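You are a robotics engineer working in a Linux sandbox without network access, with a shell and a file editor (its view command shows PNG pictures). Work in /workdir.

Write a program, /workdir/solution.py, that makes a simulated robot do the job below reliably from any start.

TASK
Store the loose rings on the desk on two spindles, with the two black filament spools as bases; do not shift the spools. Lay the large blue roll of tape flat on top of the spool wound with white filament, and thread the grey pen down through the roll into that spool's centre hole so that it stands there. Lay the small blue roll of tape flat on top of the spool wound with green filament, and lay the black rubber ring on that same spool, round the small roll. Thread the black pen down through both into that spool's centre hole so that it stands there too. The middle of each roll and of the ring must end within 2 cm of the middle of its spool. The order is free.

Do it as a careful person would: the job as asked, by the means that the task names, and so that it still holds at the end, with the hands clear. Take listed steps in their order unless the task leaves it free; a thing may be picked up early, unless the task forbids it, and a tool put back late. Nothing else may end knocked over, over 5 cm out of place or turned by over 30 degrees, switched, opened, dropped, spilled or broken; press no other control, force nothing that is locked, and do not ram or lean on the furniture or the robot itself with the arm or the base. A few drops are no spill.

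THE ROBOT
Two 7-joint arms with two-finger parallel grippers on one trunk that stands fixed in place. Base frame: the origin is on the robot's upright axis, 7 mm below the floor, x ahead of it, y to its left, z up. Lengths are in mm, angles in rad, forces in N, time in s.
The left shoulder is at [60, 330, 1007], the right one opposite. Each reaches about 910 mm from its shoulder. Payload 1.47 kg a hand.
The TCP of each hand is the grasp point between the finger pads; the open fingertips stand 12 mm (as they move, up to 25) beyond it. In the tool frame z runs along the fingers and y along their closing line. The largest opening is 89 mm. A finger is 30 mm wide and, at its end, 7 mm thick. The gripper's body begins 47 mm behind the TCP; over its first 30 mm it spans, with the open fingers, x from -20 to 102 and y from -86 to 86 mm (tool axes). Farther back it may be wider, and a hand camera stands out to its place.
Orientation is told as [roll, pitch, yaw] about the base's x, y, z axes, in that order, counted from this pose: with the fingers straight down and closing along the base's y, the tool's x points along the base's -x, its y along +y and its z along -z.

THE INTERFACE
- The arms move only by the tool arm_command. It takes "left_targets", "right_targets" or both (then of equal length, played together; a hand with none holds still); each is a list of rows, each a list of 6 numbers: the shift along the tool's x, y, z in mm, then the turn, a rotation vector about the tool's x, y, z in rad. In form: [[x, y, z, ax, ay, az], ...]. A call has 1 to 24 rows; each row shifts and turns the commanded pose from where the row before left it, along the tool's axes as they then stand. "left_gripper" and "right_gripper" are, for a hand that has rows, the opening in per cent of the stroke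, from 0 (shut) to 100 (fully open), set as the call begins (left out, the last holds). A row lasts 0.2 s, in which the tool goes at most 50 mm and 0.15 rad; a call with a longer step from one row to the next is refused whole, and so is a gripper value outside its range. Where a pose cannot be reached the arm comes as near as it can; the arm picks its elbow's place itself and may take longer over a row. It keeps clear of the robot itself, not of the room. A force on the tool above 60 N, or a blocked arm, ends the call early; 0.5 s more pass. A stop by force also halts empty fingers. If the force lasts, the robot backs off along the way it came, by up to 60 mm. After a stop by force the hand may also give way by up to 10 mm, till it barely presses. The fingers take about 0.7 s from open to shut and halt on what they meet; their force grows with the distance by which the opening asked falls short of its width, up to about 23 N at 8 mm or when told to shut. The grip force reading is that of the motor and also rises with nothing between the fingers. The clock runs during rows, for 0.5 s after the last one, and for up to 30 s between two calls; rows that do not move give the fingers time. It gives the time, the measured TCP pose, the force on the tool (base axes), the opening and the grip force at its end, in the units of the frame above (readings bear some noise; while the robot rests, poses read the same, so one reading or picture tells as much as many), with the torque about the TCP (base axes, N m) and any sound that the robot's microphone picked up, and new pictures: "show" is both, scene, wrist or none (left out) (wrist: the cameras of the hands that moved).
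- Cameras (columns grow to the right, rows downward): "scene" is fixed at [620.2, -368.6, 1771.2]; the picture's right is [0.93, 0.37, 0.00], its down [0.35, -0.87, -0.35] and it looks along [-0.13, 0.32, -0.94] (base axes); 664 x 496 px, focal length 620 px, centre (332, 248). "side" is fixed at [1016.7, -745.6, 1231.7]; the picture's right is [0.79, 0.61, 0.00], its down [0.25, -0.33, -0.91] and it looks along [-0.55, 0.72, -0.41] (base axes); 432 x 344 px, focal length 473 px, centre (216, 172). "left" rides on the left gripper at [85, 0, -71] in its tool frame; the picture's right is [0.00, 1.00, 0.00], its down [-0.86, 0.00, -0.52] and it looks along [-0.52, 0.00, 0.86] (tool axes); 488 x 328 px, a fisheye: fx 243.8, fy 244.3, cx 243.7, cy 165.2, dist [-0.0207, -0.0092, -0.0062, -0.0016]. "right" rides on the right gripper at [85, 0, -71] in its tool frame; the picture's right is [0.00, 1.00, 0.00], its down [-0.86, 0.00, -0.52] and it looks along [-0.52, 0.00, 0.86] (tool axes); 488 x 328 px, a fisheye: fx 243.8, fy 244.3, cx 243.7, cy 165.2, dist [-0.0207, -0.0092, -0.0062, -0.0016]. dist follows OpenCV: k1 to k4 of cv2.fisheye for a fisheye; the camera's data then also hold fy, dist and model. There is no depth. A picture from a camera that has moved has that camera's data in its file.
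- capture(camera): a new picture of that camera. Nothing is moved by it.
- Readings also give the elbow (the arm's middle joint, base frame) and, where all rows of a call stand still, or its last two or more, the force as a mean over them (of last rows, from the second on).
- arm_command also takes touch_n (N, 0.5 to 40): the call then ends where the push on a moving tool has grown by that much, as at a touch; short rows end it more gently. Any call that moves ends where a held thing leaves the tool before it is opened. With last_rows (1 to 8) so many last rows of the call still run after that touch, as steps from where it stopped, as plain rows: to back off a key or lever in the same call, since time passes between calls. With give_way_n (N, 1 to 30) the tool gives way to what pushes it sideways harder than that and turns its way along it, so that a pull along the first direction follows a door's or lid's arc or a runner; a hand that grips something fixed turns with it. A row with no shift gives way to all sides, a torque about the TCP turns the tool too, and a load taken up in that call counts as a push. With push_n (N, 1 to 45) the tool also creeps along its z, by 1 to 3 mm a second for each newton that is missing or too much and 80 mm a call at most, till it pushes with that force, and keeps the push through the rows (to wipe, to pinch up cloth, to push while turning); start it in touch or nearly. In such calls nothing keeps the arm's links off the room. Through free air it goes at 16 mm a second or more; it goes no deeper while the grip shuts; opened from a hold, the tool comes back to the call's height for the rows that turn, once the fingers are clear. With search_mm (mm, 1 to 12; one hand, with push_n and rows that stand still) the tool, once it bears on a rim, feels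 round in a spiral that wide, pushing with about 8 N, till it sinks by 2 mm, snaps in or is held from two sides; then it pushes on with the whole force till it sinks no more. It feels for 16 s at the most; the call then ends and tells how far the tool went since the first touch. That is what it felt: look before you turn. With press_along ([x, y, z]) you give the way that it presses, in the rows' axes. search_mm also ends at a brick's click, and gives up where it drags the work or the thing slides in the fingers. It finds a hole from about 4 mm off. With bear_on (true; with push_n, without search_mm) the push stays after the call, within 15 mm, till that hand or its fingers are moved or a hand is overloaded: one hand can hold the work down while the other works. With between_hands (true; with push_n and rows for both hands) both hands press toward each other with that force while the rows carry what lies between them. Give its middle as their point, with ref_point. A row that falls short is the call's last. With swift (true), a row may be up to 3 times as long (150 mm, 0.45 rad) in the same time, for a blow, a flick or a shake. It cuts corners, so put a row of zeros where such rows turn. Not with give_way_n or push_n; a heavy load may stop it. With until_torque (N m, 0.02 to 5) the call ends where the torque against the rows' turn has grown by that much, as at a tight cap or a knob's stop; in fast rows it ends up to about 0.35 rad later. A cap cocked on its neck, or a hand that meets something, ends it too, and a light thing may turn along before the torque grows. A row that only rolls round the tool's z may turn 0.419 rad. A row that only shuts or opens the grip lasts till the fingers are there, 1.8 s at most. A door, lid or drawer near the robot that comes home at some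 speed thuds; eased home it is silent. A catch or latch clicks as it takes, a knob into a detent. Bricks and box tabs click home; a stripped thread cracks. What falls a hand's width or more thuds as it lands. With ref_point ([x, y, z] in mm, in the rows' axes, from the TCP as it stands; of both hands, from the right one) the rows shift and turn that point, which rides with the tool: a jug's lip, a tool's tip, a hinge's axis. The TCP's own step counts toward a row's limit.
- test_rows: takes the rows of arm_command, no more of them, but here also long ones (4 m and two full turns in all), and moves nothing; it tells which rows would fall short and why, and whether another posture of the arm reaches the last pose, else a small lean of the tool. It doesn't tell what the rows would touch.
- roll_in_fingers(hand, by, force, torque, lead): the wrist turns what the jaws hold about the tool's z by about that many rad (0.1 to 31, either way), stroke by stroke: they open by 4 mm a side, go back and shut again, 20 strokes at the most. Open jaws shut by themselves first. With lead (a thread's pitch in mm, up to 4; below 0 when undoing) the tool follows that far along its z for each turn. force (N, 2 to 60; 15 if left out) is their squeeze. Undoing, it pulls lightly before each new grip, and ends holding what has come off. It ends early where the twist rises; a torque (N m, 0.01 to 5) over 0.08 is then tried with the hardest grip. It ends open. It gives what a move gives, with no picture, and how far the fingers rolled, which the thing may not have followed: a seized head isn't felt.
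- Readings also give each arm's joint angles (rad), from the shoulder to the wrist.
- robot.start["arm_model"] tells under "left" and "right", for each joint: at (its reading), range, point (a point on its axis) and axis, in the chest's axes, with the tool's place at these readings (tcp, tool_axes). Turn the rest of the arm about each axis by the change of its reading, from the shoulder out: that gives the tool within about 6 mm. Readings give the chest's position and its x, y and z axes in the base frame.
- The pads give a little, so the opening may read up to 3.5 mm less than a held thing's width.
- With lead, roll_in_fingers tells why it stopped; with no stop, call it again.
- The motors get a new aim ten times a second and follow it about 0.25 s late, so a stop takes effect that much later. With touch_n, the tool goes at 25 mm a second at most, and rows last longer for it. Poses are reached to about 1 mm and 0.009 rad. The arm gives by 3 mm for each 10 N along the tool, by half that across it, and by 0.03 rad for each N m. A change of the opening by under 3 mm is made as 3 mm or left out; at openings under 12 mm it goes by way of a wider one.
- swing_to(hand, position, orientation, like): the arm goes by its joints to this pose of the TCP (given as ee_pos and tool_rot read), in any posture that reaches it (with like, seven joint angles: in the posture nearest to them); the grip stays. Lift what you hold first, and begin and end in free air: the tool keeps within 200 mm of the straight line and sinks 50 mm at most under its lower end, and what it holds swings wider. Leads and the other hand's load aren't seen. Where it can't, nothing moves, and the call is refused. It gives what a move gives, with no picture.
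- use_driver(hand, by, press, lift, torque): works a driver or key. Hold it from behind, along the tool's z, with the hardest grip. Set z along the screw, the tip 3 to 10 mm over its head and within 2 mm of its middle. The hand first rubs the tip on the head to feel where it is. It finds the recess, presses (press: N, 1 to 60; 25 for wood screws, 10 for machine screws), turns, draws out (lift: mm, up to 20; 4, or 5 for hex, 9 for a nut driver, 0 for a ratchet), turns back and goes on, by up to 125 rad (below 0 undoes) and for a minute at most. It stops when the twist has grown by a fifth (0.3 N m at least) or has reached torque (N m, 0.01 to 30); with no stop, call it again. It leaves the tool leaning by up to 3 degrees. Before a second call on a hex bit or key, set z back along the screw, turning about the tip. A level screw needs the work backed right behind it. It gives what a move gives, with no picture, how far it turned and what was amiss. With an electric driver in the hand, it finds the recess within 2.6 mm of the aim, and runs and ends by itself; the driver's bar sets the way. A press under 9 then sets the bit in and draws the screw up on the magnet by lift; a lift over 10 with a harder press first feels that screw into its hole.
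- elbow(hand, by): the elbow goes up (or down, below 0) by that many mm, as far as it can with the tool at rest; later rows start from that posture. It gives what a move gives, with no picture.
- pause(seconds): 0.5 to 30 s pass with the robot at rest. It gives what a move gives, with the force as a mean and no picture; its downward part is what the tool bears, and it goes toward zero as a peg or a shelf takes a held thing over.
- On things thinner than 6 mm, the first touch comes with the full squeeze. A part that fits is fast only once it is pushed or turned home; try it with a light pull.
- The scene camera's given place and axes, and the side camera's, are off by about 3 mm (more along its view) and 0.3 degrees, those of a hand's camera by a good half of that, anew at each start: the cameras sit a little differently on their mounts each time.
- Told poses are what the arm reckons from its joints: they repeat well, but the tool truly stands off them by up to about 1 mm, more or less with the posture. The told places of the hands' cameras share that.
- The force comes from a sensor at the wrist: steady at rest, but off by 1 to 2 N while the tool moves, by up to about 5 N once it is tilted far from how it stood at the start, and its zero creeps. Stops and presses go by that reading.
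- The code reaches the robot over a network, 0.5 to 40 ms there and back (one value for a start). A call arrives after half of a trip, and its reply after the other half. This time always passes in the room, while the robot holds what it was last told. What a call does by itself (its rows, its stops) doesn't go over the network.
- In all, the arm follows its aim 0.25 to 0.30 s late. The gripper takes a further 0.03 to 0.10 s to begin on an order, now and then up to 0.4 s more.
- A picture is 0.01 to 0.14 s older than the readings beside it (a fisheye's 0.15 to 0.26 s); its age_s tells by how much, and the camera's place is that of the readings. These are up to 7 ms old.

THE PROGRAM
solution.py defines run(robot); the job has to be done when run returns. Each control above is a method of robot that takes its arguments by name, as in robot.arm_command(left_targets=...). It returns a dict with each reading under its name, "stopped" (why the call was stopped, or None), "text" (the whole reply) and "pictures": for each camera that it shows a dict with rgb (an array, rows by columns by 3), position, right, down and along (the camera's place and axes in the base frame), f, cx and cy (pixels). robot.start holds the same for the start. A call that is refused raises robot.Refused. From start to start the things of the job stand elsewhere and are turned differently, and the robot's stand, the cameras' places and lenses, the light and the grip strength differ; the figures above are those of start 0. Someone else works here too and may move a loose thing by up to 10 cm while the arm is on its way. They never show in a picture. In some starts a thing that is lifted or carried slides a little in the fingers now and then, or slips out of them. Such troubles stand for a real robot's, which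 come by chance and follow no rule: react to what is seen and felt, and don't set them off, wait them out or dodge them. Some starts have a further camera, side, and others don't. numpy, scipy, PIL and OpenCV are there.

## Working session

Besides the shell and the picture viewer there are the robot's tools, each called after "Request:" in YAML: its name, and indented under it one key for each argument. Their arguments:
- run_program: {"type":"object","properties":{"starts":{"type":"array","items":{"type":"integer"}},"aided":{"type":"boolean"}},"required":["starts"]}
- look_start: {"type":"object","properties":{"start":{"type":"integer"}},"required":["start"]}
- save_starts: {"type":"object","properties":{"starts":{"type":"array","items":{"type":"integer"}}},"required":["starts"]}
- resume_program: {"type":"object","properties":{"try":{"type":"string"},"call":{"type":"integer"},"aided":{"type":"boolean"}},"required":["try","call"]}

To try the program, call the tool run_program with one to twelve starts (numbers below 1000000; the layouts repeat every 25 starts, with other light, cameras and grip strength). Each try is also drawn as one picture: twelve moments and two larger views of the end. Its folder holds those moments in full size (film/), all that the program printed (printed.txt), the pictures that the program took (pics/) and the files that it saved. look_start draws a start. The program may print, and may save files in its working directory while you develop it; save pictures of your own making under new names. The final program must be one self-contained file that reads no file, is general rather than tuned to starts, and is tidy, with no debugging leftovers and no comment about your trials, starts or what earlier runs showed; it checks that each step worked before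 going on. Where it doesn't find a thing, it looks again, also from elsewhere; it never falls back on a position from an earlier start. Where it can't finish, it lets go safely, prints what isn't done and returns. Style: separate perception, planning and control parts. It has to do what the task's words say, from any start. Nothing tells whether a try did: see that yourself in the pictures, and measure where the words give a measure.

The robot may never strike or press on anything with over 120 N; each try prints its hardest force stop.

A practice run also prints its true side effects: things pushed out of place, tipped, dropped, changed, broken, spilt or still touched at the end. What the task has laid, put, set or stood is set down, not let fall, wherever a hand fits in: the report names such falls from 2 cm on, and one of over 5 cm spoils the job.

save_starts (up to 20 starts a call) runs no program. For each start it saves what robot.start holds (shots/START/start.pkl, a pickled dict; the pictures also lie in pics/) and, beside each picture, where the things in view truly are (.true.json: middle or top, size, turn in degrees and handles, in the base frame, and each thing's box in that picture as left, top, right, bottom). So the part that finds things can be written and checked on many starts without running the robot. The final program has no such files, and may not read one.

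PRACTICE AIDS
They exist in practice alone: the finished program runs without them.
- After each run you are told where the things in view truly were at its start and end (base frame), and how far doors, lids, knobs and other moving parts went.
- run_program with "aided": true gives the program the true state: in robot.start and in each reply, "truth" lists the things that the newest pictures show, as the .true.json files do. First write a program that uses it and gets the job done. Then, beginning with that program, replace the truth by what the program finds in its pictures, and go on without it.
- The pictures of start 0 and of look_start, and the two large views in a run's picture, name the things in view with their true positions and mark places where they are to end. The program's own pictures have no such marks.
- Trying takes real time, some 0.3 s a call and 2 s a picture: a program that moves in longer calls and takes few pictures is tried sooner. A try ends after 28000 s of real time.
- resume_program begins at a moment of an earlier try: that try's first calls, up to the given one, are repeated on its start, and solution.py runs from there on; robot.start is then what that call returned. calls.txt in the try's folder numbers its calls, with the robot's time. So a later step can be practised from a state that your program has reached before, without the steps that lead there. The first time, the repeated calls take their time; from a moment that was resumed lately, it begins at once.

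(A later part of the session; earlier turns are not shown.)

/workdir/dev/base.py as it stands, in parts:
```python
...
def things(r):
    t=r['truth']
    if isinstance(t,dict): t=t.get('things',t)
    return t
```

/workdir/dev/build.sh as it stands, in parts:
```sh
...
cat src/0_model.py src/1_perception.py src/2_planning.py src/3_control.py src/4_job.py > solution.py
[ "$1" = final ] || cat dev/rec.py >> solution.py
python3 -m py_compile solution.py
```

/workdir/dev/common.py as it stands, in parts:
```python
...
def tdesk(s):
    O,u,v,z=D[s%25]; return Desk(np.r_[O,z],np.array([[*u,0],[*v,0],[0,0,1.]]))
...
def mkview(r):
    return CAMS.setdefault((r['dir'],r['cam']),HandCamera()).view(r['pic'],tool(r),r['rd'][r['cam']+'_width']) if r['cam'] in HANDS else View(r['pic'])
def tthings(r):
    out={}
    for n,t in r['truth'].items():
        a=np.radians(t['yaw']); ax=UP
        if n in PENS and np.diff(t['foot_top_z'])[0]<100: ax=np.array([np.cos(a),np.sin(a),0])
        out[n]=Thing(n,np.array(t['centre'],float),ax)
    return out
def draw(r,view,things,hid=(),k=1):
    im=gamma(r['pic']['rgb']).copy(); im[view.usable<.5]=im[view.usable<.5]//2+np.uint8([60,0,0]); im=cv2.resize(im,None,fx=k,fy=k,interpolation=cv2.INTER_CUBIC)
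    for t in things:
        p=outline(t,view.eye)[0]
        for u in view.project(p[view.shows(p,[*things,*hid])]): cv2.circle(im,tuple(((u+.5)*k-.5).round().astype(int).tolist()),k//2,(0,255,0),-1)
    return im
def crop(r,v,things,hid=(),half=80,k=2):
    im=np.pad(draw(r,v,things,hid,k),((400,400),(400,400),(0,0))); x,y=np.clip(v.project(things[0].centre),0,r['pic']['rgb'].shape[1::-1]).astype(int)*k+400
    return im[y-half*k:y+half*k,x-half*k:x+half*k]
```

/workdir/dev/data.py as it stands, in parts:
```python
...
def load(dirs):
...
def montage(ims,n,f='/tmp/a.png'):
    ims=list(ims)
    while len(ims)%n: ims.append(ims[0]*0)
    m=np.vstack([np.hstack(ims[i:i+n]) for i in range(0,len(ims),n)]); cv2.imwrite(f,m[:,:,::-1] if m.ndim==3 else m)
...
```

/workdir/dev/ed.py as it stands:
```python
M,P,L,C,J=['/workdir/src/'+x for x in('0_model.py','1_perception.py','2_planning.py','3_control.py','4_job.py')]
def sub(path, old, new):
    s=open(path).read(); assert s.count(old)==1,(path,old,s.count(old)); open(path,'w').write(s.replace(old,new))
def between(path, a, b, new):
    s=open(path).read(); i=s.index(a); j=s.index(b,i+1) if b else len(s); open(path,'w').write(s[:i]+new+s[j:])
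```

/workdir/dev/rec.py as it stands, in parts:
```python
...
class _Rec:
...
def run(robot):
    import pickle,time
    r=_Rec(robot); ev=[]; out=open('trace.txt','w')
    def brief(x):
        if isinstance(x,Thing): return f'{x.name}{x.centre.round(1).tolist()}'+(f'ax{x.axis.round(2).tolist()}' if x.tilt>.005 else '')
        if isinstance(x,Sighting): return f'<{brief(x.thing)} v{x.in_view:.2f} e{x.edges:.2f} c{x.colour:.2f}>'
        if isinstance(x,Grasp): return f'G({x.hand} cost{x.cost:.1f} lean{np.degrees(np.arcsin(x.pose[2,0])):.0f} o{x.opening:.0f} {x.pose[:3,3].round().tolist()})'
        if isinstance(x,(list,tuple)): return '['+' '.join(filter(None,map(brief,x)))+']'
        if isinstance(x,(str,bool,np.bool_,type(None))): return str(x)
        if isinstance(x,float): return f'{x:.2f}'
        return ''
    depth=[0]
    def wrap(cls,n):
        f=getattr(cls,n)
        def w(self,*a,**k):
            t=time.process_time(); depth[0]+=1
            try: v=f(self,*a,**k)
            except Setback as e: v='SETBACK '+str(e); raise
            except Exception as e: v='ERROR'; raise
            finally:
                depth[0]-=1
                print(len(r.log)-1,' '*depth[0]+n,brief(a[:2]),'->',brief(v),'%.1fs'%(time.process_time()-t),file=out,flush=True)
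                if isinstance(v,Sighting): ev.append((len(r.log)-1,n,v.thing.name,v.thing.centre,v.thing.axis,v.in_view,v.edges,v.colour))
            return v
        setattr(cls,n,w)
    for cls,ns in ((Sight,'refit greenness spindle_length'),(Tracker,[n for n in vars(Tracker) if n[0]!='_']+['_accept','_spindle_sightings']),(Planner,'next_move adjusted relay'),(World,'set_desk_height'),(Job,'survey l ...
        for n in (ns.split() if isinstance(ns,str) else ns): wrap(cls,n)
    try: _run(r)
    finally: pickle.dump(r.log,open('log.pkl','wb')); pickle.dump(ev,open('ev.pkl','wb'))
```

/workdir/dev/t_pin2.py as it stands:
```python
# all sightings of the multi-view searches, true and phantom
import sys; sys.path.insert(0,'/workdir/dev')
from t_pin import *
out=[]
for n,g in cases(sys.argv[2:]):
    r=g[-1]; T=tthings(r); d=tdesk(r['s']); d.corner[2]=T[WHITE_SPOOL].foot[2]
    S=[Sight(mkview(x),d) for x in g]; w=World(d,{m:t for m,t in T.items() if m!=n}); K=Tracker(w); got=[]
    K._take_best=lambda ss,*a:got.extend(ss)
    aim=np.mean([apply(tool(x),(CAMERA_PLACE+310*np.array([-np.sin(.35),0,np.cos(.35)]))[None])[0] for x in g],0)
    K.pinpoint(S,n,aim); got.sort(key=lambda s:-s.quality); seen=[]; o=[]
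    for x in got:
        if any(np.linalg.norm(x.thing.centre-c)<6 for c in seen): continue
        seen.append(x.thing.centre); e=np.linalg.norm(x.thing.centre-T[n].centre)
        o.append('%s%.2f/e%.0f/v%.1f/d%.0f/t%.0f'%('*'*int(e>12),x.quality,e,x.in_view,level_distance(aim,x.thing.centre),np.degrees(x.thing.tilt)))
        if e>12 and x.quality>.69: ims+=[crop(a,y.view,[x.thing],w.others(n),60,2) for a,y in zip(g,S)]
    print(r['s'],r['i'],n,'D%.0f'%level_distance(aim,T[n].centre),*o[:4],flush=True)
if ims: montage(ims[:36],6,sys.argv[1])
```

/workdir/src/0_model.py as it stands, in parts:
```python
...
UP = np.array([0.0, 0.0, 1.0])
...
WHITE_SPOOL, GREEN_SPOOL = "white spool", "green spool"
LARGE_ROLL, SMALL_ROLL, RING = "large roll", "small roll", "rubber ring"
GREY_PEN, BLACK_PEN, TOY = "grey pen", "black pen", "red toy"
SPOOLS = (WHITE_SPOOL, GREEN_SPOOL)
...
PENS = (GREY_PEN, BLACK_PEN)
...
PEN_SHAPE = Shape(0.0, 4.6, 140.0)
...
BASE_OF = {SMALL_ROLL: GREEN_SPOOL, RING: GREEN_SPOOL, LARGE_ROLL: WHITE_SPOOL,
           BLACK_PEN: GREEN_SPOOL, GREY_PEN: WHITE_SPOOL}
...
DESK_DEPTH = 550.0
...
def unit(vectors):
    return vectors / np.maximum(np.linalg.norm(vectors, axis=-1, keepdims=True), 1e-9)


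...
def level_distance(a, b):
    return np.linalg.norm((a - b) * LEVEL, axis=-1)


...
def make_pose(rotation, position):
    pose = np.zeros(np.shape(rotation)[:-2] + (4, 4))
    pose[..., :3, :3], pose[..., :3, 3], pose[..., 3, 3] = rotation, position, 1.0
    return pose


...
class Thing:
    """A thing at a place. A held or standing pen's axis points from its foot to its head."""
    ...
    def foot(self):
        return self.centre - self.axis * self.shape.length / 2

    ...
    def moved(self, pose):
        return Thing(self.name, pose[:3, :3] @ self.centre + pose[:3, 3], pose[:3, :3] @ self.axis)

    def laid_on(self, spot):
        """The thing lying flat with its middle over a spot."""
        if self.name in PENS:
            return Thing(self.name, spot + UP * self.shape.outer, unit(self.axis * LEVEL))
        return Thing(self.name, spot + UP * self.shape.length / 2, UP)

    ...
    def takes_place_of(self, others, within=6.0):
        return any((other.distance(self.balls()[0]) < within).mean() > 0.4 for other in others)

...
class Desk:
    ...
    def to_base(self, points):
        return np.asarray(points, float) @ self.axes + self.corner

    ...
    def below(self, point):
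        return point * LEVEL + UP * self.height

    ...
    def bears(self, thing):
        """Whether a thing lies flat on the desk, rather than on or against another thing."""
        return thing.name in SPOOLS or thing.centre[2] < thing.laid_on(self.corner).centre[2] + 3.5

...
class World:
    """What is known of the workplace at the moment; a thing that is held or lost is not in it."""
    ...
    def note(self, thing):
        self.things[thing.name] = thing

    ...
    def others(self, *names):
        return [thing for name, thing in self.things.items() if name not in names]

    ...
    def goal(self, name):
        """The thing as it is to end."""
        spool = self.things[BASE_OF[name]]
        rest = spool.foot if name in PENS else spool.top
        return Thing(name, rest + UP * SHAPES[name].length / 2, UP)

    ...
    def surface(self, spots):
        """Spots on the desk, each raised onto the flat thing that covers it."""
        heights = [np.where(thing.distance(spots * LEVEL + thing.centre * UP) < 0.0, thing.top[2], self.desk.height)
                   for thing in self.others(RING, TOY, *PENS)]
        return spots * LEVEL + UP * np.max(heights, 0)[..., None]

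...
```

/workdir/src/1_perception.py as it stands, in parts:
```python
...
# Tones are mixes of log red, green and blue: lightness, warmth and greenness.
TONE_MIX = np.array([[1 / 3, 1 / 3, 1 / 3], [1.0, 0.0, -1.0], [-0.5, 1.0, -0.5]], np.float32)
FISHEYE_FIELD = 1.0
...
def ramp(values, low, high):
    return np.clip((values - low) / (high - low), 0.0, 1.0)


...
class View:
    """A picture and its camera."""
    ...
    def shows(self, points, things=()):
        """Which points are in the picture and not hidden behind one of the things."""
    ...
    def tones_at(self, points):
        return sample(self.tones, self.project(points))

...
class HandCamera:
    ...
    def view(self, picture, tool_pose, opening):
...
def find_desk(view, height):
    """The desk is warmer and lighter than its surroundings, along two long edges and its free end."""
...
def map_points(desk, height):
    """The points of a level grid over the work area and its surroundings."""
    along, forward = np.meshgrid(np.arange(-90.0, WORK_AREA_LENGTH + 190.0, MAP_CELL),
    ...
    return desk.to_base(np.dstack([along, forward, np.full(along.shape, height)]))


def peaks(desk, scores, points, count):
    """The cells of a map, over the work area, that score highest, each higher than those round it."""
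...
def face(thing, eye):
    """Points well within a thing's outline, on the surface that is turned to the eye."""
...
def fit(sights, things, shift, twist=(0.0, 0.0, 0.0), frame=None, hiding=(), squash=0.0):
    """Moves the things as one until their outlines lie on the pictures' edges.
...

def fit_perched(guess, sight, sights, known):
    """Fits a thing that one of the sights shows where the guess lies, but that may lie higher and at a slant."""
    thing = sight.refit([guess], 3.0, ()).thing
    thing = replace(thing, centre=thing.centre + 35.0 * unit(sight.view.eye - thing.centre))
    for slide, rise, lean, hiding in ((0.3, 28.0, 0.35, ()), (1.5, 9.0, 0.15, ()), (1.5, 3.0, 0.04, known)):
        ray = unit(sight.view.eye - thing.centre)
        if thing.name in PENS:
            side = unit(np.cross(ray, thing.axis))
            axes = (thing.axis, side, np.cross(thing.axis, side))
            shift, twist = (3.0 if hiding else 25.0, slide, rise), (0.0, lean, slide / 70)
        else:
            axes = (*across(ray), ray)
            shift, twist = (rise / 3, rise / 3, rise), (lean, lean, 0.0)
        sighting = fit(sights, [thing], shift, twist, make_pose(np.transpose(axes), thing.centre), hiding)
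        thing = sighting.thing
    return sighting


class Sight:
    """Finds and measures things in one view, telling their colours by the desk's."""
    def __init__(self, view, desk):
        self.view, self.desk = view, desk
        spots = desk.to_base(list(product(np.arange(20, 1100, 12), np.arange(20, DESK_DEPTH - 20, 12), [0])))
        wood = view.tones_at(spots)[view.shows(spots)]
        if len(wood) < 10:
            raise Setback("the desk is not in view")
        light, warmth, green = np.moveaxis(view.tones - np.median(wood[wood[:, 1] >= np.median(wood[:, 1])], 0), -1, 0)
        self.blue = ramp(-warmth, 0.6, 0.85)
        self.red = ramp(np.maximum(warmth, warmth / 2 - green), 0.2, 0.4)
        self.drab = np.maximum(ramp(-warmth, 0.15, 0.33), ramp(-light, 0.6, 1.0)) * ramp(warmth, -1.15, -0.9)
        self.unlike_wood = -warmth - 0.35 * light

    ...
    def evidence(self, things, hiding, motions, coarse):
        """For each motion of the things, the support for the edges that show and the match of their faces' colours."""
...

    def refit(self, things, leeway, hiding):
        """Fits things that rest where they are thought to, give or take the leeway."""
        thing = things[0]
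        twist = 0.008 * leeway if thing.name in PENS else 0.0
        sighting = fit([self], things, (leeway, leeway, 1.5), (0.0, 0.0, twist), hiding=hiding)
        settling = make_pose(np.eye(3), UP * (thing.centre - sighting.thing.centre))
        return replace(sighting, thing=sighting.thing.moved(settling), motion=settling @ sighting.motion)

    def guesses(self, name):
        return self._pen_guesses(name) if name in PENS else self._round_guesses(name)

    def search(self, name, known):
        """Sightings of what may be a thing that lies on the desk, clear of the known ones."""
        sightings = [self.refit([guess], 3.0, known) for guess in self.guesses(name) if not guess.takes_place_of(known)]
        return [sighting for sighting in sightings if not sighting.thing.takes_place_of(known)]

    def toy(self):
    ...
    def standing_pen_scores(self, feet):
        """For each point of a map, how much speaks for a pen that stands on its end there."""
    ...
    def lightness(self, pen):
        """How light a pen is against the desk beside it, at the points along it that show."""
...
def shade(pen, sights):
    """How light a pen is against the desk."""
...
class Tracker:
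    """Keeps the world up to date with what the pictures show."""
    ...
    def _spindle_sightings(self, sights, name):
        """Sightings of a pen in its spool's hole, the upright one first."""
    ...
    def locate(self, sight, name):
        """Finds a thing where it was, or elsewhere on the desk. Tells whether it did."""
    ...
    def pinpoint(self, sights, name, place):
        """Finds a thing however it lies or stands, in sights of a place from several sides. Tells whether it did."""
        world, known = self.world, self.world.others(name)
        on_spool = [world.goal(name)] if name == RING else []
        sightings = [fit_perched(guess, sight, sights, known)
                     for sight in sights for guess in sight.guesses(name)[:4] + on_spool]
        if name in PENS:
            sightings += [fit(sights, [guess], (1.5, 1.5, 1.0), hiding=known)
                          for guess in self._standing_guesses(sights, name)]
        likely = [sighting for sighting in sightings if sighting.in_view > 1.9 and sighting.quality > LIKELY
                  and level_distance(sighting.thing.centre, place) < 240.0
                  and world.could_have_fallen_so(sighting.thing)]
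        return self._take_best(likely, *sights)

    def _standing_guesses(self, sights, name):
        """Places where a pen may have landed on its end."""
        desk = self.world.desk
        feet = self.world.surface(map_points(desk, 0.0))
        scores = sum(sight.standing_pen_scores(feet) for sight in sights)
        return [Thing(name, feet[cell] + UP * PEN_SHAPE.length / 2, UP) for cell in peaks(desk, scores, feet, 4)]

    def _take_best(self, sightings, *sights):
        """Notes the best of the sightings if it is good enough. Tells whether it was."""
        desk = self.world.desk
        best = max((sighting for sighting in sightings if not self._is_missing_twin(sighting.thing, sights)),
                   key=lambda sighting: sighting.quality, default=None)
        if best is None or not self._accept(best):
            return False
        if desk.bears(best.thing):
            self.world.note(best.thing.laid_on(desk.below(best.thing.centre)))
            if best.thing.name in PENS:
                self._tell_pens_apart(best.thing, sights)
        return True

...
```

View /tmp/a.png

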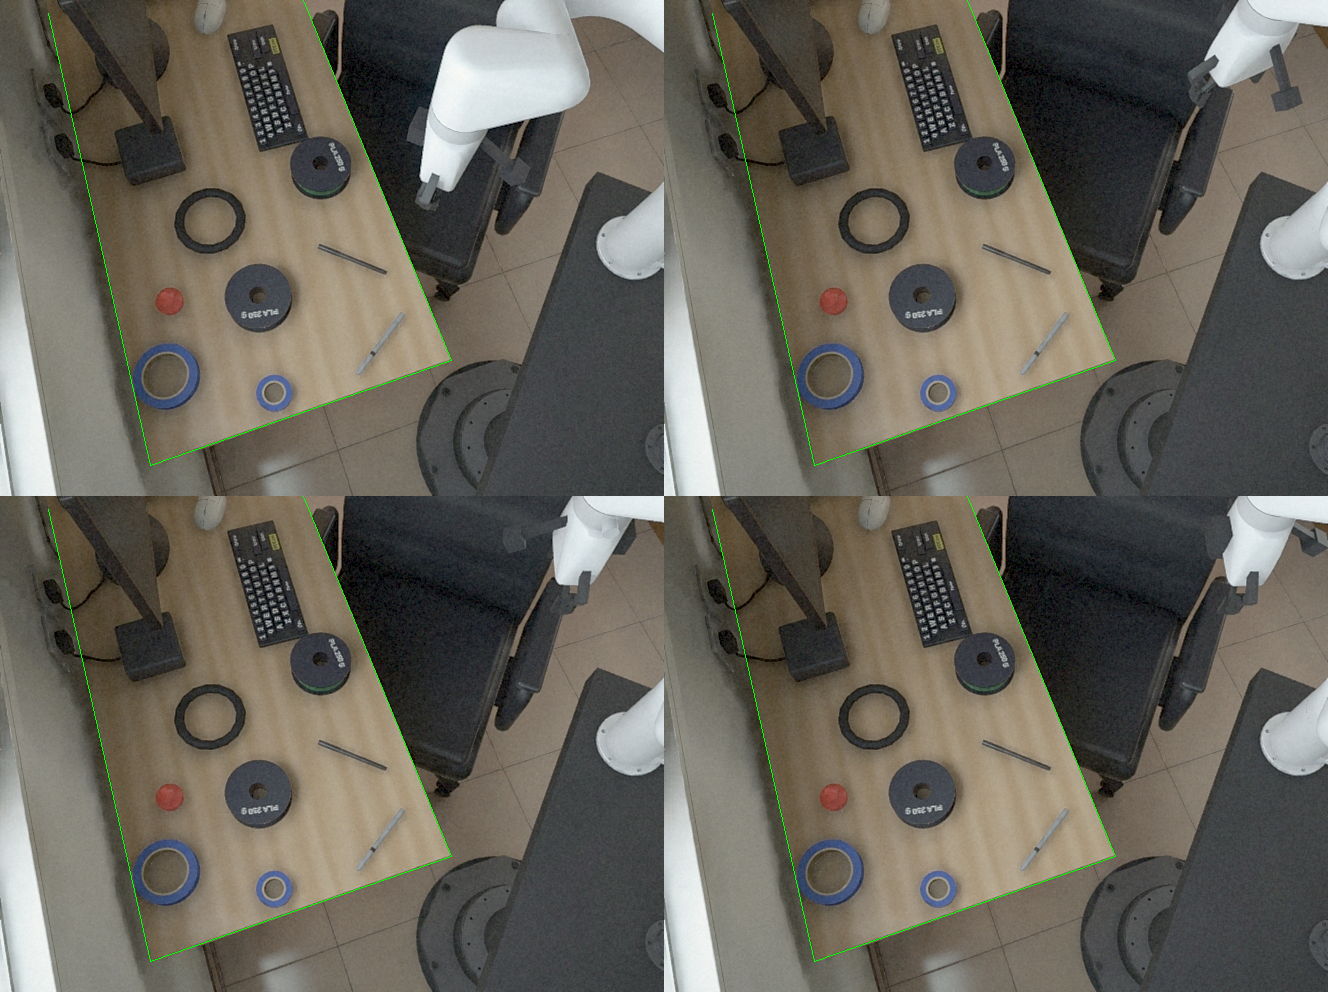

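```bash
cd /workdir && cat > dev/mk_first.py <<'E'
import sys; sys.path.insert(0,'/workdir/dev')
from data import *
out={}; tri=[]
for d in sorted(glob.glob('/workdir/runs/0[0-9][0-9]_start*'))[::-1]:
    s=int(d.split('start')[-1])
    if s in out or not os.path.exists(d+'/log.pkl'): continue
    try: R=load([d])
    except Exception as e: continue
    sc=[r for r in R if r['cam']=='scene']
    if sc and len(sc[0]['truth'])>=7 and sc[0]['i']<10: out[s]=sc[0]
pickle.dump(out,open('/workdir/dev/first.pkl','wb')); print(len(out))
E
cat > dev/t_first.py <<'E'
# first survey on all recorded scene pictures, also with added grain
import sys; sys.path.insert(0,'/workdir/dev')
from common import *
F=pickle.load(open('/workdir/dev/first.pkl','rb')); Q={}
for s,r in sorted(F.items()):
    T=tthings(r); v=View(r['pic']); d=find_desk(v,740.); w=World(d); K=Tracker(w); S=Sight(v,d); ac=K._accept
    K._accept=lambda x:(Q.setdefault(x.thing.name,[]).append((round(float(x.quality),2),s)),ac(x))[1]
    if toy:=S.toy(): w.note(toy)
    for n in (*SPOOLS,*BASE_OF): K.locate(S,n)
    for n in (*SPOOLS,*BASE_OF):
        e=min(level_distance(w.things[n].centre,T[m].centre) for m in (SPOOLS if n in SPOOLS else [n])) if n in w.things else -1
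        if e<0 or e>18: print(s,n,round(e))
for n in Q: print(n,sorted(Q[n])[:7])
E
export OMP_NUM_THREADS=1; python3 dev/mk_first.py; (python3 dev/t_first.py > /tmp/o1 &  python3 dev/t_pin2.py /tmp/a.png runs/030_start112 > /tmp/o2; wait); cat /tmp/o1 /tmp/o2; grep -v -E '_accept' runs/030_start112/trace.txt | awk '$1==40 || $1==3' | cut -c1-150 | grep -E 'locate|pinp|^40'
```

```text
49
6 grey pen 24
31 grey pen 19
57 black pen -1
59 black pen -1
79 black pen -1
79 grey pen 238
112 green spool -1
white spool [(0.97, 5), (0.98, 11), (0.98, 80), (0.98, 112), (0.99, 30), (0.99, 56), (0.99, 78)]
green spool [(0.59, 112), (0.87, 80), (0.95, 89), (0.96, 5), (0.96, 30), (0.96, 59), (0.97, 11)]
small roll [(1.0, 0), (1.0, 1), (1.0, 2), (1.0, 3), (1.0, 4), (1.0, 5), (1.0, 6)]
rubber ring [(0.98, 4), (1.0, 0), (1.0, 1), (1.0, 2), (1.0, 3), (1.0, 5), (1.0, 6)]
large roll [(0.95, 4), (0.98, 28), (0.98, 30), (0.99, 5), (0.99, 35), (1.0, 0), (1.0, 1)]
black pen [(0.28, 59), (0.75, 89), (0.77, 58), (0.82, 31), (0.82, 32), (0.84, 2), (0.85, 27)]
grey pen [(0.79, 31), (0.85, 27), (0.86, 6), (0.86, 10), (0.88, 30), (0.88, 61), (0.89, 78)]
112 12 green spool D444
112 21 green spool D317
112 30 green spool D318
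112 40 green spool D75 0.87/e7/v4.1/d75/t1
112 53 green spool D443
112 62 green spool D318
112 71 green spool D318
112 81 green spool D75 0.96/e5/v4.0/d76/t0
3  locate [white spool] -> True 0.2s
3  locate [green spool] -> False 0.2s
3  locate [small roll] -> True 0.1s
3  locate [rubber ring] -> True 0.1s
3  locate [large roll] -> True 0.1s
3  locate [black pen] -> True 0.9s
3  locate [grey pen] -> True 0.9s
40    refit [[green spool[653.1, -224.4, 760.0]] 3.00] -> <green spool[659.7, -229.5, 760.0] v1.39 e0.89 c1.00> 0.0s
40    refit [[green spool[646.2, 54.4, 760.0]] 3.00] -> <green spool[648.7, 55.9, 760.0] v1.40 e0.99 c1.00> 0.0s
40    refit [[green spool[766.5, -276.3, 760.0]] 3.00] -> <green spool[762.1, -283.3, 760.0] v1.36 e0.34 c1.00> 0.1s
40    refit [[green spool[908.1, -137.8, 760.0]] 3.00] -> <green spool[915.7, -133.9, 760.0] v1.38 e0.11 c0.97> 0.0s
40    refit [[green spool[657.3, 45.6, 760.0]] 3.00] -> <green spool[656.7, 49.8, 760.0] v1.38 e0.98 c1.00> 0.0s
40    refit [[green spool[669.8, -233.3, 760.0]] 3.00] -> <green spool[667.2, -231.6, 760.0] v1.35 e0.99 c1.00> 0.0s
40    refit [[green spool[665.0, 8.7, 760.0]] 3.00] -> <green spool[663.8, 9.6, 760.0] v1.43 e0.23 c0.71> 0.0s
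40    refit [[green spool[804.7, -76.3, 760.0]] 3.00] -> <green spool[804.4, -77.4, 760.0] v1.40 e0.44 c0.31> 0.0s
40    refit [[green spool[667.3, -219.1, 760.0]] 3.00] -> <green spool[665.3, -224.6, 760.0] v1.39 e0.94 c1.00> 0.0s
40    refit [[green spool[788.0, -264.0, 760.0]] 3.00] -> <green spool[791.5, -260.8, 760.0] v1.40 e0.33 c1.00> 0.0s
40    refit [[green spool[650.3, 50.0, 760.0]] 3.00] -> <green spool[654.5, 58.7, 760.0] v0.71 e0.98 c1.00> 0.0s
40    refit [[green spool[340.0, -45.3, 760.0]] 3.00] -> <green spool[335.0, -47.5, 760.0] v1.43 e0.14 c0.99> 0.0s
40   pinpoint [[] green spool] -> False 5.3s
40  look_for [green spool] -> False 22.5s
40 survey [] -> SETBACK the spools were not both found 26.6s
40 let_go [] -> None 0.0s
```

```bash
cd /workdir && python3 - <<'E'
import sys; sys.path.insert(0,'/workdir/dev')
from common import *
F=pickle.load(open('/workdir/dev/first.pkl','rb')); ims=[]
for s in (57,59,79,6):
    r=F[s]; T=tthings(r); v=View(r['pic']); d=find_desk(v,740.); S=Sight(v,d); kn=[t for n,t in T.items() if n not in PENS]
    print(s,[(round(x.quality,2),round(shade(x.thing,[S]),2),[round(level_distance(x.thing.centre,T[n].centre)) for n in PENS]) for x in S.search(BLACK_PEN,kn)].__repr__().replace('np.float64','').replace('np.float32',''))
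    ims+=[crop(r,v,[replace(T[n],centre=T[n].centre)],[Thing(TOY,T[n].centre+unit(v.eye-T[n].centre)*80,UP)],60,3) for n in PENS]
montage(ims,4)
E
```

```text
57 [((0.95), (-0.11), [2, 245]), ((0.4), (-0.12), [98, 325]), ((0.26), (-0.2), [356, 541])]
59 [((0.28), (-1.05), [109, 4]), ((0.96), (-0.19), [3, 108])]
79 [((0.95), (-0.09), [1, 235]), ((0.98), (-0.28), [238, 2])]
6 [((0.97), (-1.04), [145, 10]), ((0.7), (-0.19), [14, 157]), ((0.86), (-0.2), [24, 141])]
```

View /tmp/a.png

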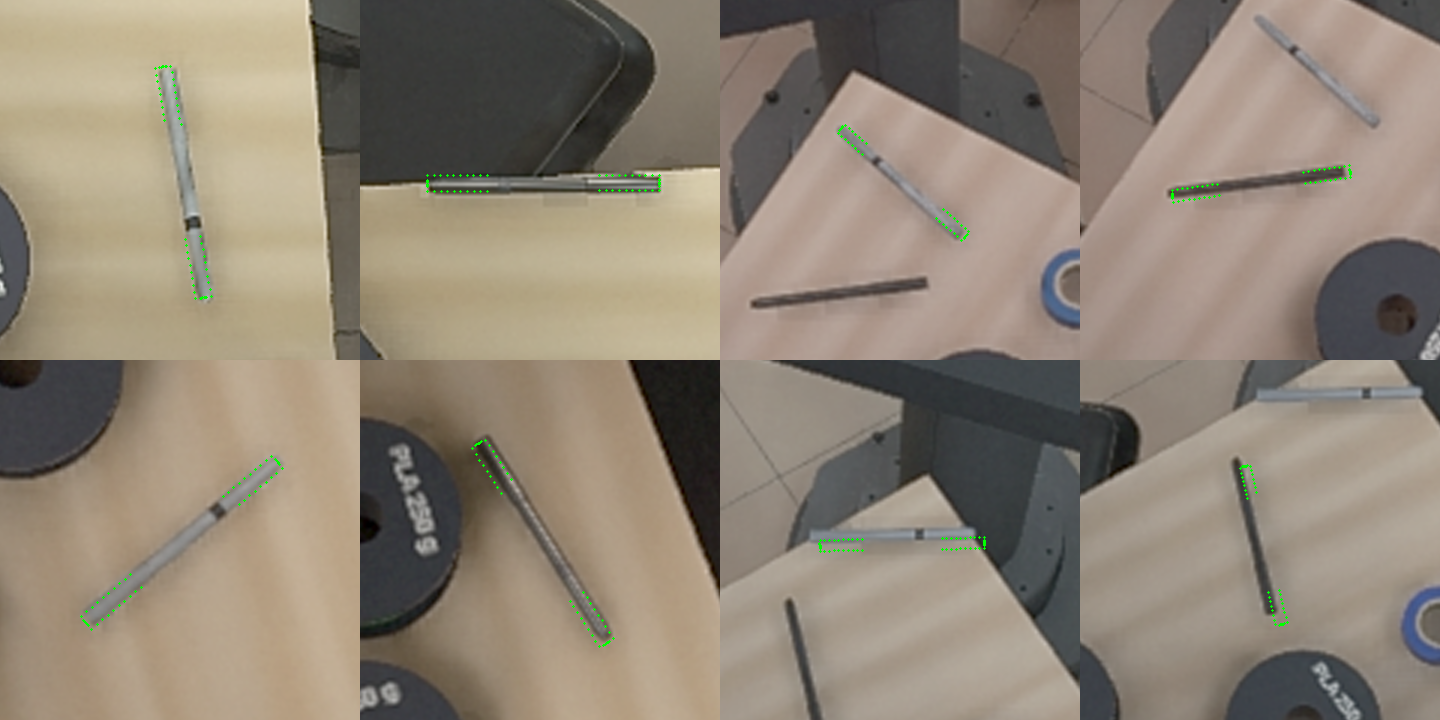

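```bash
cd /workdir && cat > /tmp/t.py <<'E'
import sys; sys.path.insert(0,'/workdir/dev')
from common import *
F=pickle.load(open('/workdir/dev/first.pkl','rb'))
r=F[59]; T=tthings(r); v=View(r['pic']); d=find_desk(v,740.); S=Sight(v,d); kn=[t for n,t in T.items() if n not in PENS]
g=S.guesses(BLACK_PEN)[0]; print(g,T[BLACK_PEN])
for lw in(1.5,3,6):
    x=S.refit([g],lw,kn); print(x.thing,x.in_view,x.edges,x.colour)
side=np.cross(g.axis,UP)
for co in(True,False): print((100*S.evidence([g],[],make_pose(np.tile(np.eye(3),(17,1,1)),np.arange(-8,9)[:,None]*side),co)[0].mean(1)).round())
A={}
def add(kind,r,S):
    T=tthings(r)
    for n in PENS:
        if n not in T or not S.desk.bears(replace(T[n],centre=T[n].centre-UP*10)): continue
        x=S.refit([T[n].laid_on(S.desk.below(T[n].centre))],5,[t for m,t in T.items() if m!=n])
        if x.quality>.68 and x.in_view>.5: A.setdefault((kind,n),[]).append(np.percentile(S.lightness(x.thing),[15,25,40]))
for s,r in F.items(): v=View(r['pic']); d=tdesk(s); d.corner[2]=tthings(r)[WHITE_SPOOL].foot[2]; add('scene',r,Sight(v,d))
for r in load(glob.glob('runs/029_*')+glob.glob('runs/030_*0')):
    if r['cam']!='scene' and 'look<pick_up' in r['tag'] and r['rd'][r['cam']+'_width']<29:
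        d=tdesk(r['s']); d.corner[2]=tthings(r)[WHITE_SPOOL].foot[2]; add('hand',r,Sight(mkview(r),d))
for k,a in A.items(): a=np.sort(a,0); print(k,len(a),(a[:3] if k[1]==GREY_PEN else a[-3:]).T.round(2).astype(float).round(2).tolist())
E
OMP_NUM_THREADS=1 python3 /tmp/t.py
```

```text
Thing(name='black pen', centre=array([ 457.67682827, -127.79640398,  744.6       ]), axis=array([-0.1391731 , -0.99026807,  0.        ])) Thing(name='black pen', centre=array([ 460., -124.,  746.]), axis=array([0.10452846, 0.9945219 , 0.        ]))
Thing(name='black pen', centre=array([ 457.73843366, -127.40485414,  744.6       ]), axis=array([-0.12840351, -0.99172201,  0.        ])) 1.0 0.9877836316896772 0.024354402
Thing(name='black pen', centre=array([ 457.69536205, -127.35683306,  744.6       ]), axis=array([-0.12814836, -0.99175501,  0.        ])) 1.0 0.9872388088734584 0.024043765
Thing(name='black pen', centre=array([ 457.73125921, -127.33054823,  744.6       ]), axis=array([-0.1278961 , -0.99178757,  0.        ])) 1.0 0.9845570390256858 0.024401937
[38. 38. 37. 41. 47. 53. 58. 61. 61. 61. 57. 52. 46. 43. 43. 42. 42.]
[36. 34. 36. 43. 53. 63. 70. 74. 75. 73. 70. 63. 54. 46. 42. 38. 36.]
('scene', 'grey pen') 49 [[-0.38, -0.37, -0.36], [-0.35, -0.34, -0.33], [-0.32, -0.31, -0.29]]
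('scene', 'black pen') 48 [[-0.59, -0.51, -0.49], [-0.52, -0.5, -0.36], [-0.49, -0.48, -0.28]]
('hand', 'black pen') 17 [[-1.02, -1.02, -0.99], [-0.99, -0.97, -0.95], [-0.9, -0.89, -0.88]]
('hand', 'grey pen') 18 [[-0.8, -0.65, -0.4], [-0.78, -0.64, -0.38], [-0.77, -0.61, -0.33]]
```

```bash
cd /workdir && cat > /tmp/t.py <<'E'
import sys; sys.path.insert(0,'/workdir/dev')
from common import *
F=pickle.load(open('/workdir/dev/first.pkl','rb'))
r=F[59]; T=tthings(r); v=View(r['pic']); d=find_desk(v,740.); S=Sight(v,d)
x=S.refit([S.guesses(BLACK_PEN)[0]],3,()); spots = d.to_base(list(product(np.arange(20, 1100, 12), np.arange(20, DESK_DEPTH - 20, 12), [0]))); wood = v.tones_at(spots)[v.shows(spots)]
print(np.median(v.tones_at(face(x.thing,v.eye)),0),np.median(wood[wood[:, 1] >= np.median(wood[:, 1])], 0))
ims=[]
for r in load(glob.glob('runs/029_*')+glob.glob('runs/030_*0')):
    if r['cam']!='scene' and 'look<pick_up' in r['tag'] and r['rd'][r['cam']+'_width']<29:
        T=tthings(r); d=tdesk(r['s']); d.corner[2]=T[WHITE_SPOOL].foot[2]; S=Sight(mkview(r),d); n=GREY_PEN
        x=S.refit([T[n].laid_on(S.desk.below(T[n].centre))],5,[t for m,t in T.items() if m!=n])
        if x.quality>.68 and x.in_view>.5 and shade(x.thing,[S])<-.3: print(r['s'],r['i'],shade(x.thing,[S]),np.linalg.norm(x.thing.centre-S.view.eye)); ims.append(draw(r,S.view,[x.thing]))
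montage(ims,3)
E
OMP_NUM_THREADS=1 python3 /tmp/t.py
```

```text
[ 3.771791    0.26479715 -0.05080546] [ 4.258508    0.39310512 -0.044406  ]
75 100 -0.7702174 292.40087774102864
85 115 -0.61150503 303.9561205916449
100 100 -0.32888603 296.93498444368066
```

View /tmp/a.png

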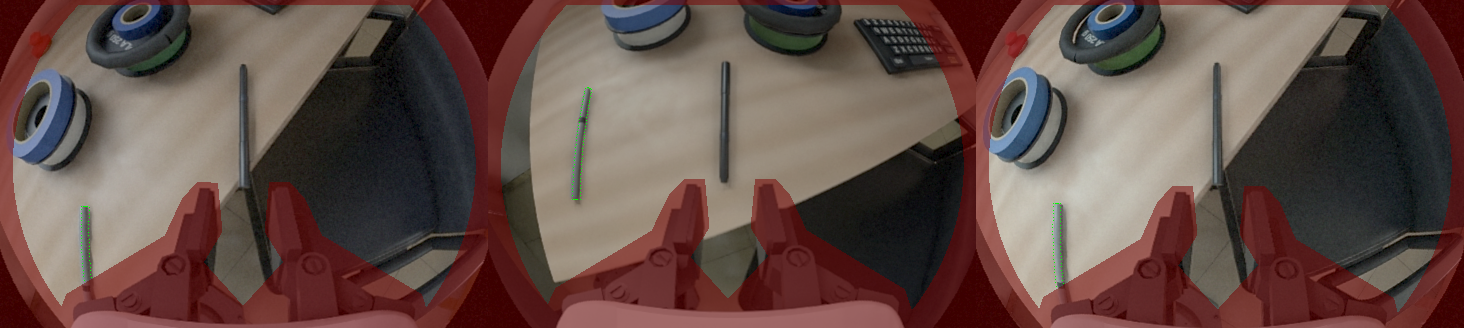

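```bash
cd /workdir && python3 - <<'E'
exec(open('dev/ed.py').read())
sub(P,'''        self.drab = np.maximum(ramp(-warmth, 0.15, 0.33), ramp(-light, 0.6, 1.0)) * ramp(warmth, -1.15, -0.9)
''','''        darkness = np.maximum(ndimage.grey_closing(light, 13), 0.0) - light
        self.drab = np.maximum(ramp(-warmth, 0.15, 0.33), ramp(darkness, 0.5, 0.9)) * ramp(warmth, -1.15, -0.9)
''')
between(P,'    def refit(self, things','    def guesses','')
sub(P,'''def fit_perched(''','''def refit(sights, things, leeway, hiding, rise=1.5):
    """Fits things that rest where they are thought to, give or take the leeway."""
    thing = things[0]
    twist = 0.008 * leeway if thing.name in PENS else 0.0
    sighting = fit(sights, things, (leeway, leeway, rise), (0.0, 0.0, twist), hiding=hiding)
    settling = make_pose(np.eye(3), UP * (thing.centre - sighting.thing.centre))
    return replace(sighting, thing=sighting.thing.moved(settling), motion=settling @ sighting.motion)


def fit_perched(''')
s=open(P).read().replace('sight.refit(','refit([sight], '); open(P,'w').write(s)
sub(P,'''        sightings = [self.refit([guess], 3.0, known) for guess in self.guesses(name) if not guess.takes_place_of(known)]
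''','''        sightings = [refit([self], [guess], 7.0 if name in SPOOLS else 4.0, known)
                     for guess in self.guesses(name) if not guess.takes_place_of(known)]
''')
between(P,'''        on_spool = [world.goal(name)]''','''        likely = [''','''        guesses = [(guess, sight) for sight in sights for guess in sight.guesses(name)[:4]]
        sightings = [refit(sights, [guess], 6.0, known, rise=4.0) for guess, _ in guesses]
        if name == RING:
            guesses += [(world.goal(name), sight) for sight in sights]
        if name not in SPOOLS:
            sightings += [fit_perched(guess, sight, sights, known) for guess, sight in guesses]
        if name in PENS:
            sightings += self._standing_sightings(sights, name) + self._spindle_sightings(sights, name)
''')
between(P,'    def _standing_guesses','    def _take_best','''    def _standing_sightings(self, sights, name):
        """Sightings of what may be a pen that has landed on its end."""
        desk = self.world.desk
        feet = self.world.surface(map_points(desk, 0.0))
        scores = sum(sight.standing_pen_scores(feet) for sight in sights)
        guesses = [Thing(name, feet[cell] + UP * PEN_SHAPE.length / 2, UP) for cell in peaks(desk, scores, feet, 4)]
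        return [refit(sights, [guess], 1.5, self.world.others(name)) for guess in guesses]

''')
sub('dev/rec.py',"'refit greenness spindle_length'","'greenness spindle_length'")
E
export OMP_NUM_THREADS=1; (python3 dev/t_first.py > /tmp/o1 &  python3 dev/t_pin2.py /tmp/a.png runs/030_start112 old > /tmp/o2; wait); cat /tmp/o1 /tmp/o2; for s in 100 105 112; do echo == $s; grep -E -B1 'measure_lean' runs/030_start$s/trace.txt | grep -E 'accept|False' | cut -c1-120; grep -E 'pick_up.*pen|seat.*pen' runs/030_start$s/trace.txt | tail -n +5| cut -c1-150; done
```

```text
6 grey pen 24
57 black pen -1
79 black pen -1
79 grey pen 238
white spool [(0.97, 5), (0.98, 11), (0.98, 80), (0.98, 112), (0.99, 30), (0.99, 56), (0.99, 78)]
green spool [(0.88, 80), (0.95, 59), (0.95, 89), (0.95, 112), (0.96, 5), (0.96, 12), (0.97, 11)]
small roll [(1.0, 0), (1.0, 1), (1.0, 2), (1.0, 3), (1.0, 4), (1.0, 5), (1.0, 6)]
rubber ring [(0.98, 4), (1.0, 0), (1.0, 1), (1.0, 2), (1.0, 3), (1.0, 5), (1.0, 6)]
large roll [(0.95, 4), (0.97, 28), (0.98, 30), (0.99, 5), (0.99, 35), (1.0, 0), (1.0, 1)]
black pen [(0.81, 32), (0.85, 27), (0.86, 2), (0.87, 89), (0.88, 13), (0.89, 7), (0.89, 14)]
grey pen [(0.86, 6), (0.86, 10), (0.86, 27), (0.88, 30), (0.88, 61), (0.89, 78), (0.9, 4)]
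112 12 green spool D444
112 21 green spool D317
112 30 green spool D318
112 40 green spool D75 0.87/e1/v4.1/d75/t0
112 53 green spool D443
112 62 green spool D318
112 71 green spool D318
112 81 green spool D75 0.95/e2/v4.0/d76/t0
27 152 rubber ring D67 0.85/e1/v3.4/d66/t30 *0.66/e31/v2.2/d60/t0
30 68 black pen D31 0.90/e2/v3.0/d32/t89 *0.76/e25/v1.9/d36/t90 *0.73/e31/v2.9/d45/t90
30 135 rubber ring D47 0.66/e1/v3.3/d47/t32
31 67 black pen D32 0.87/e1/v3.0/d32/t89 *0.76/e25/v1.9/d32/t90 *0.74/e26/v1.9/d39/t90 *0.61/e28/v2.0/d25/t90
31 119 rubber ring D38 0.84/e2/v3.1/d37/t34
33 111 black pen D128 0.93/e6/v2.6/d132/t63
33 143 large roll D27 1.00/e2/v3.9/d27/t1
35 40 grey pen D22 0.88/e3/v3.0/d22/t89
35 72 black pen D9 0.70/e3/v3.0/d8/t89
== 100
172   _accept [<grey pen[594.8, -77.7, 806.2]ax[0.62, 0.01, 0.78] v2.45 e0.87 c1.00>] -> True 0.0s
181   _accept [<black pen[644.2, -202.8, 810.0]ax[-0.4, 0.34, 0.85] v2.14 e0.67 c0.95>] -> True 0.0s
197   _accept [<grey pen[593.1, -77.3, 805.8]ax[0.63, 0.01, 0.77] v2.45 e0.88 c1.00>] -> True 0.0s
206   _accept [<black pen[645.1, -201.9, 809.6]ax[-0.4, 0.33, 0.86] v2.14 e0.71 c0.99>] -> True 0.0s
222   _accept [<grey pen[594.9, -77.4, 806.7]ax[0.62, 0.01, 0.78] v2.48 e0.89 c1.00>] -> True 0.0s
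231   _accept [<black pen[637.8, -214.7, 812.5]ax[-0.4, 0.14, 0.9] v1.93 e0.66 c0.79>] -> True 0.0s
247   _accept [<grey pen[594.7, -77.6, 806.4]ax[0.63, 0.02, 0.78] v2.49 e0.88 c1.00>] -> True 0.0s
256   _accept [<black pen[640.6, -217.2, 812.7]ax[-0.38, 0.08, 0.92] v1.96 e0.66 c0.77>] -> True 0.0s
272   _accept [<grey pen[594.9, -77.4, 806.7]ax[0.62, 0.02, 0.78] v2.48 e0.88 c1.00>] -> True 0.0s
281   _accept [<black pen[644.8, -201.8, 809.8]ax[-0.41, 0.32, 0.85] v2.14 e0.71 c0.99>] -> True 0.0s
323   _accept [<grey pen[564.9, -80.0, 816.7] v2.49 e0.70 c1.00>] -> True 0.0s
332   _accept [<black pen[644.4, -202.5, 810.3]ax[-0.4, 0.33, 0.85] v2.14 e0.73 c0.99>] -> True 0.0s
186  pick_up [G(right cost0.5 lean-13 o28 [636.0, -196.0, 861.0]) black pen[659.2, -220.7, 816.7]] -> SETBACK the black pen is no longer where it was 
211  pick_up [G(right cost3.5 lean-14 o28 [637.0, -196.0, 861.0]) black pen[659.2, -220.7, 816.7]] -> SETBACK the black pen is no longer where it was 
236  pick_up [G(right cost5.6 lean-13 o28 [632.0, -213.0, 865.0]) black pen[659.2, -220.7, 816.7]] -> SETBACK the black pen is no longer where it was 
261  pick_up [G(right cost7.6 lean-15 o28 [637.0, -216.0, 865.0]) black pen[659.2, -220.7, 816.7]] -> SETBACK the black pen is no longer where it was 
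294  pick_up [G(left cost0.7 lean-6 o28 [611.0, -77.0, 856.0]) grey pen[566.5, -78.2, 816.7]] -> True 0.3s
298  seat [grey pen[21.8, -0.0, 47.5]ax[-0.71, 0.0, -0.71]] -> grey pen[21.8, -0.0, 47.5]ax[-0.71, 0.0, -0.71] 0.0s
== 105
178   _accept [<grey pen[606.4, -83.4, 800.1]ax[0.49, -0.35, 0.8] v2.29 e0.87 c1.00>] -> True 0.0s
188  measure_lean [[] black pen] -> False 1.5s
218   _accept [<grey pen[607.0, -85.5, 799.7]ax[0.43, -0.39, 0.81] v2.45 e0.87 c1.00>] -> True 0.0s
228  measure_lean [[] black pen] -> False 1.7s
270   _accept [<grey pen[580.0, -61.6, 809.8] v2.35 e0.83 c1.00>] -> True 0.0s
280  measure_lean [[] black pen] -> False 1.5s
151  seat [grey pen[16.1, -0.0, 50.4]ax[-0.71, -0.0, -0.71]] -> grey pen[16.1, -0.0, 50.4]ax[-0.71, -0.0, -0.71] 0.1s
201  pick_up [G(right cost1.0 lean-8 o28 [619.0, -92.0, 850.0]) grey pen[585.0, -66.4, 810.0]] -> True 0.3s
241  pick_up [G(right cost0.7 lean-9 o28 [617.0, -95.0, 850.0]) grey pen[585.0, -66.4, 810.0]] -> True 0.4s
245  seat [grey pen[21.8, -0.0, 47.5]ax[-0.71, 0.0, -0.71]] -> grey pen[21.8, -0.0, 47.5]ax[-0.71, 0.0, -0.71] 0.0s
== 112
270   _accept [<grey pen[657.4, 33.5, 797.8]ax[0.12, -0.58, 0.8] v2.48 e0.87 c1.00>] -> True 0.0s
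280  measure_lean [[] black pen] -> False 1.9s
323  measure_lean [[] grey pen] -> False 1.5s
332  measure_lean [[] black pen] -> False 1.5s
243  seat [grey pen[16.6, 0.0, 50.9]ax[-0.71, -0.0, -0.71]] -> grey pen[16.6, 0.0, 50.9]ax[-0.71, -0.0, -0.71] 0.0s
294  pick_up [G(left cost0.7 lean-8 o28 [660.0, 19.0, 848.0]) grey pen[654.1, 59.1, 807.5]] -> True 0.4s
298  seat [grey pen[21.8, 0.0, 47.5]ax[-0.71, 0.0, -0.71]] -> grey pen[21.8, 0.0, 47.5]ax[-0.71, 0.0, -0.71] 0.0s
```

```bash
cd /workdir && ls && ls dev runs | head -120 && wc -l src/* && cat dev/build.sh
```

```text
__pycache__
dev
pics
runs
shots
solution.py
src
start0
dev:
base.py
build.sh
calls.py
camoff.pkl
common.py
data.py
desk.pkl
drop.py
e1.py
e2.py
e3.py
e4.py
e5.py
e6.py
e7.py
e8.py
ed.py
fake.py
first.pkl
kin0.py
lean.py
mk_first.py
moves.py
par.json
penlog.py
rec.py
res.py
room0.py
set1.pkl
stand.py
stubjob.py
t_cal.py
t_cal2.py
t_desk.py
t_first.py
t_light.py
t_oval.py
t_perch.py
t_pin.py
t_pin2.py
t_plan.py
t_pseat.py
t_ring.py
t_scene.py
t_seat.py
t_seat3.py
t_seat4.py
t_seat5.py
t_spin.py
t_stand.py
t_wood.py
t_wrist.py
tr.py
v.py
wob.py

runs:
002_start0
003_start0
004_start0
005_start0
005_start4
006_start1
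006_start11
006_start12
006_start13
006_start2
006_start3
006_start5
006_start7
007_start3
008_start13
009_start13
010_start0
010_start1
010_start13
010_start4
011_start13
012_start13
013_start13
014_start13
015_start12
016_start0
016_start2
017_start1
017_start11
017_start13
017_start3
017_start4
017_start5
018_start1
018_start3
018_start4
018_start6
018_start7
018_start8
019_start8
020_start8
021_start10
021_start12
021_start14
021_start8
021_start9
022_start12
023_start27
023_start28
023_start30
023_start31
023_start32
023_start33
023_start34
023_start35
024_start50
024_start51
024_start52
024_start53
024_start54
024_start55
025_start53
  362 src/0_model.py
  569 src/1_perception.py
  493 src/2_planning.py
  111 src/3_control.py
  308 src/4_job.py
 1843 total
#!/bin/sh
cd /workdir
cat src/0_model.py src/1_perception.py src/2_planning.py src/3_control.py src/4_job.py > solution.py
[ "$1" = final ] || cat dev/rec.py >> solution.py
python3 -m py_compile solution.py
```

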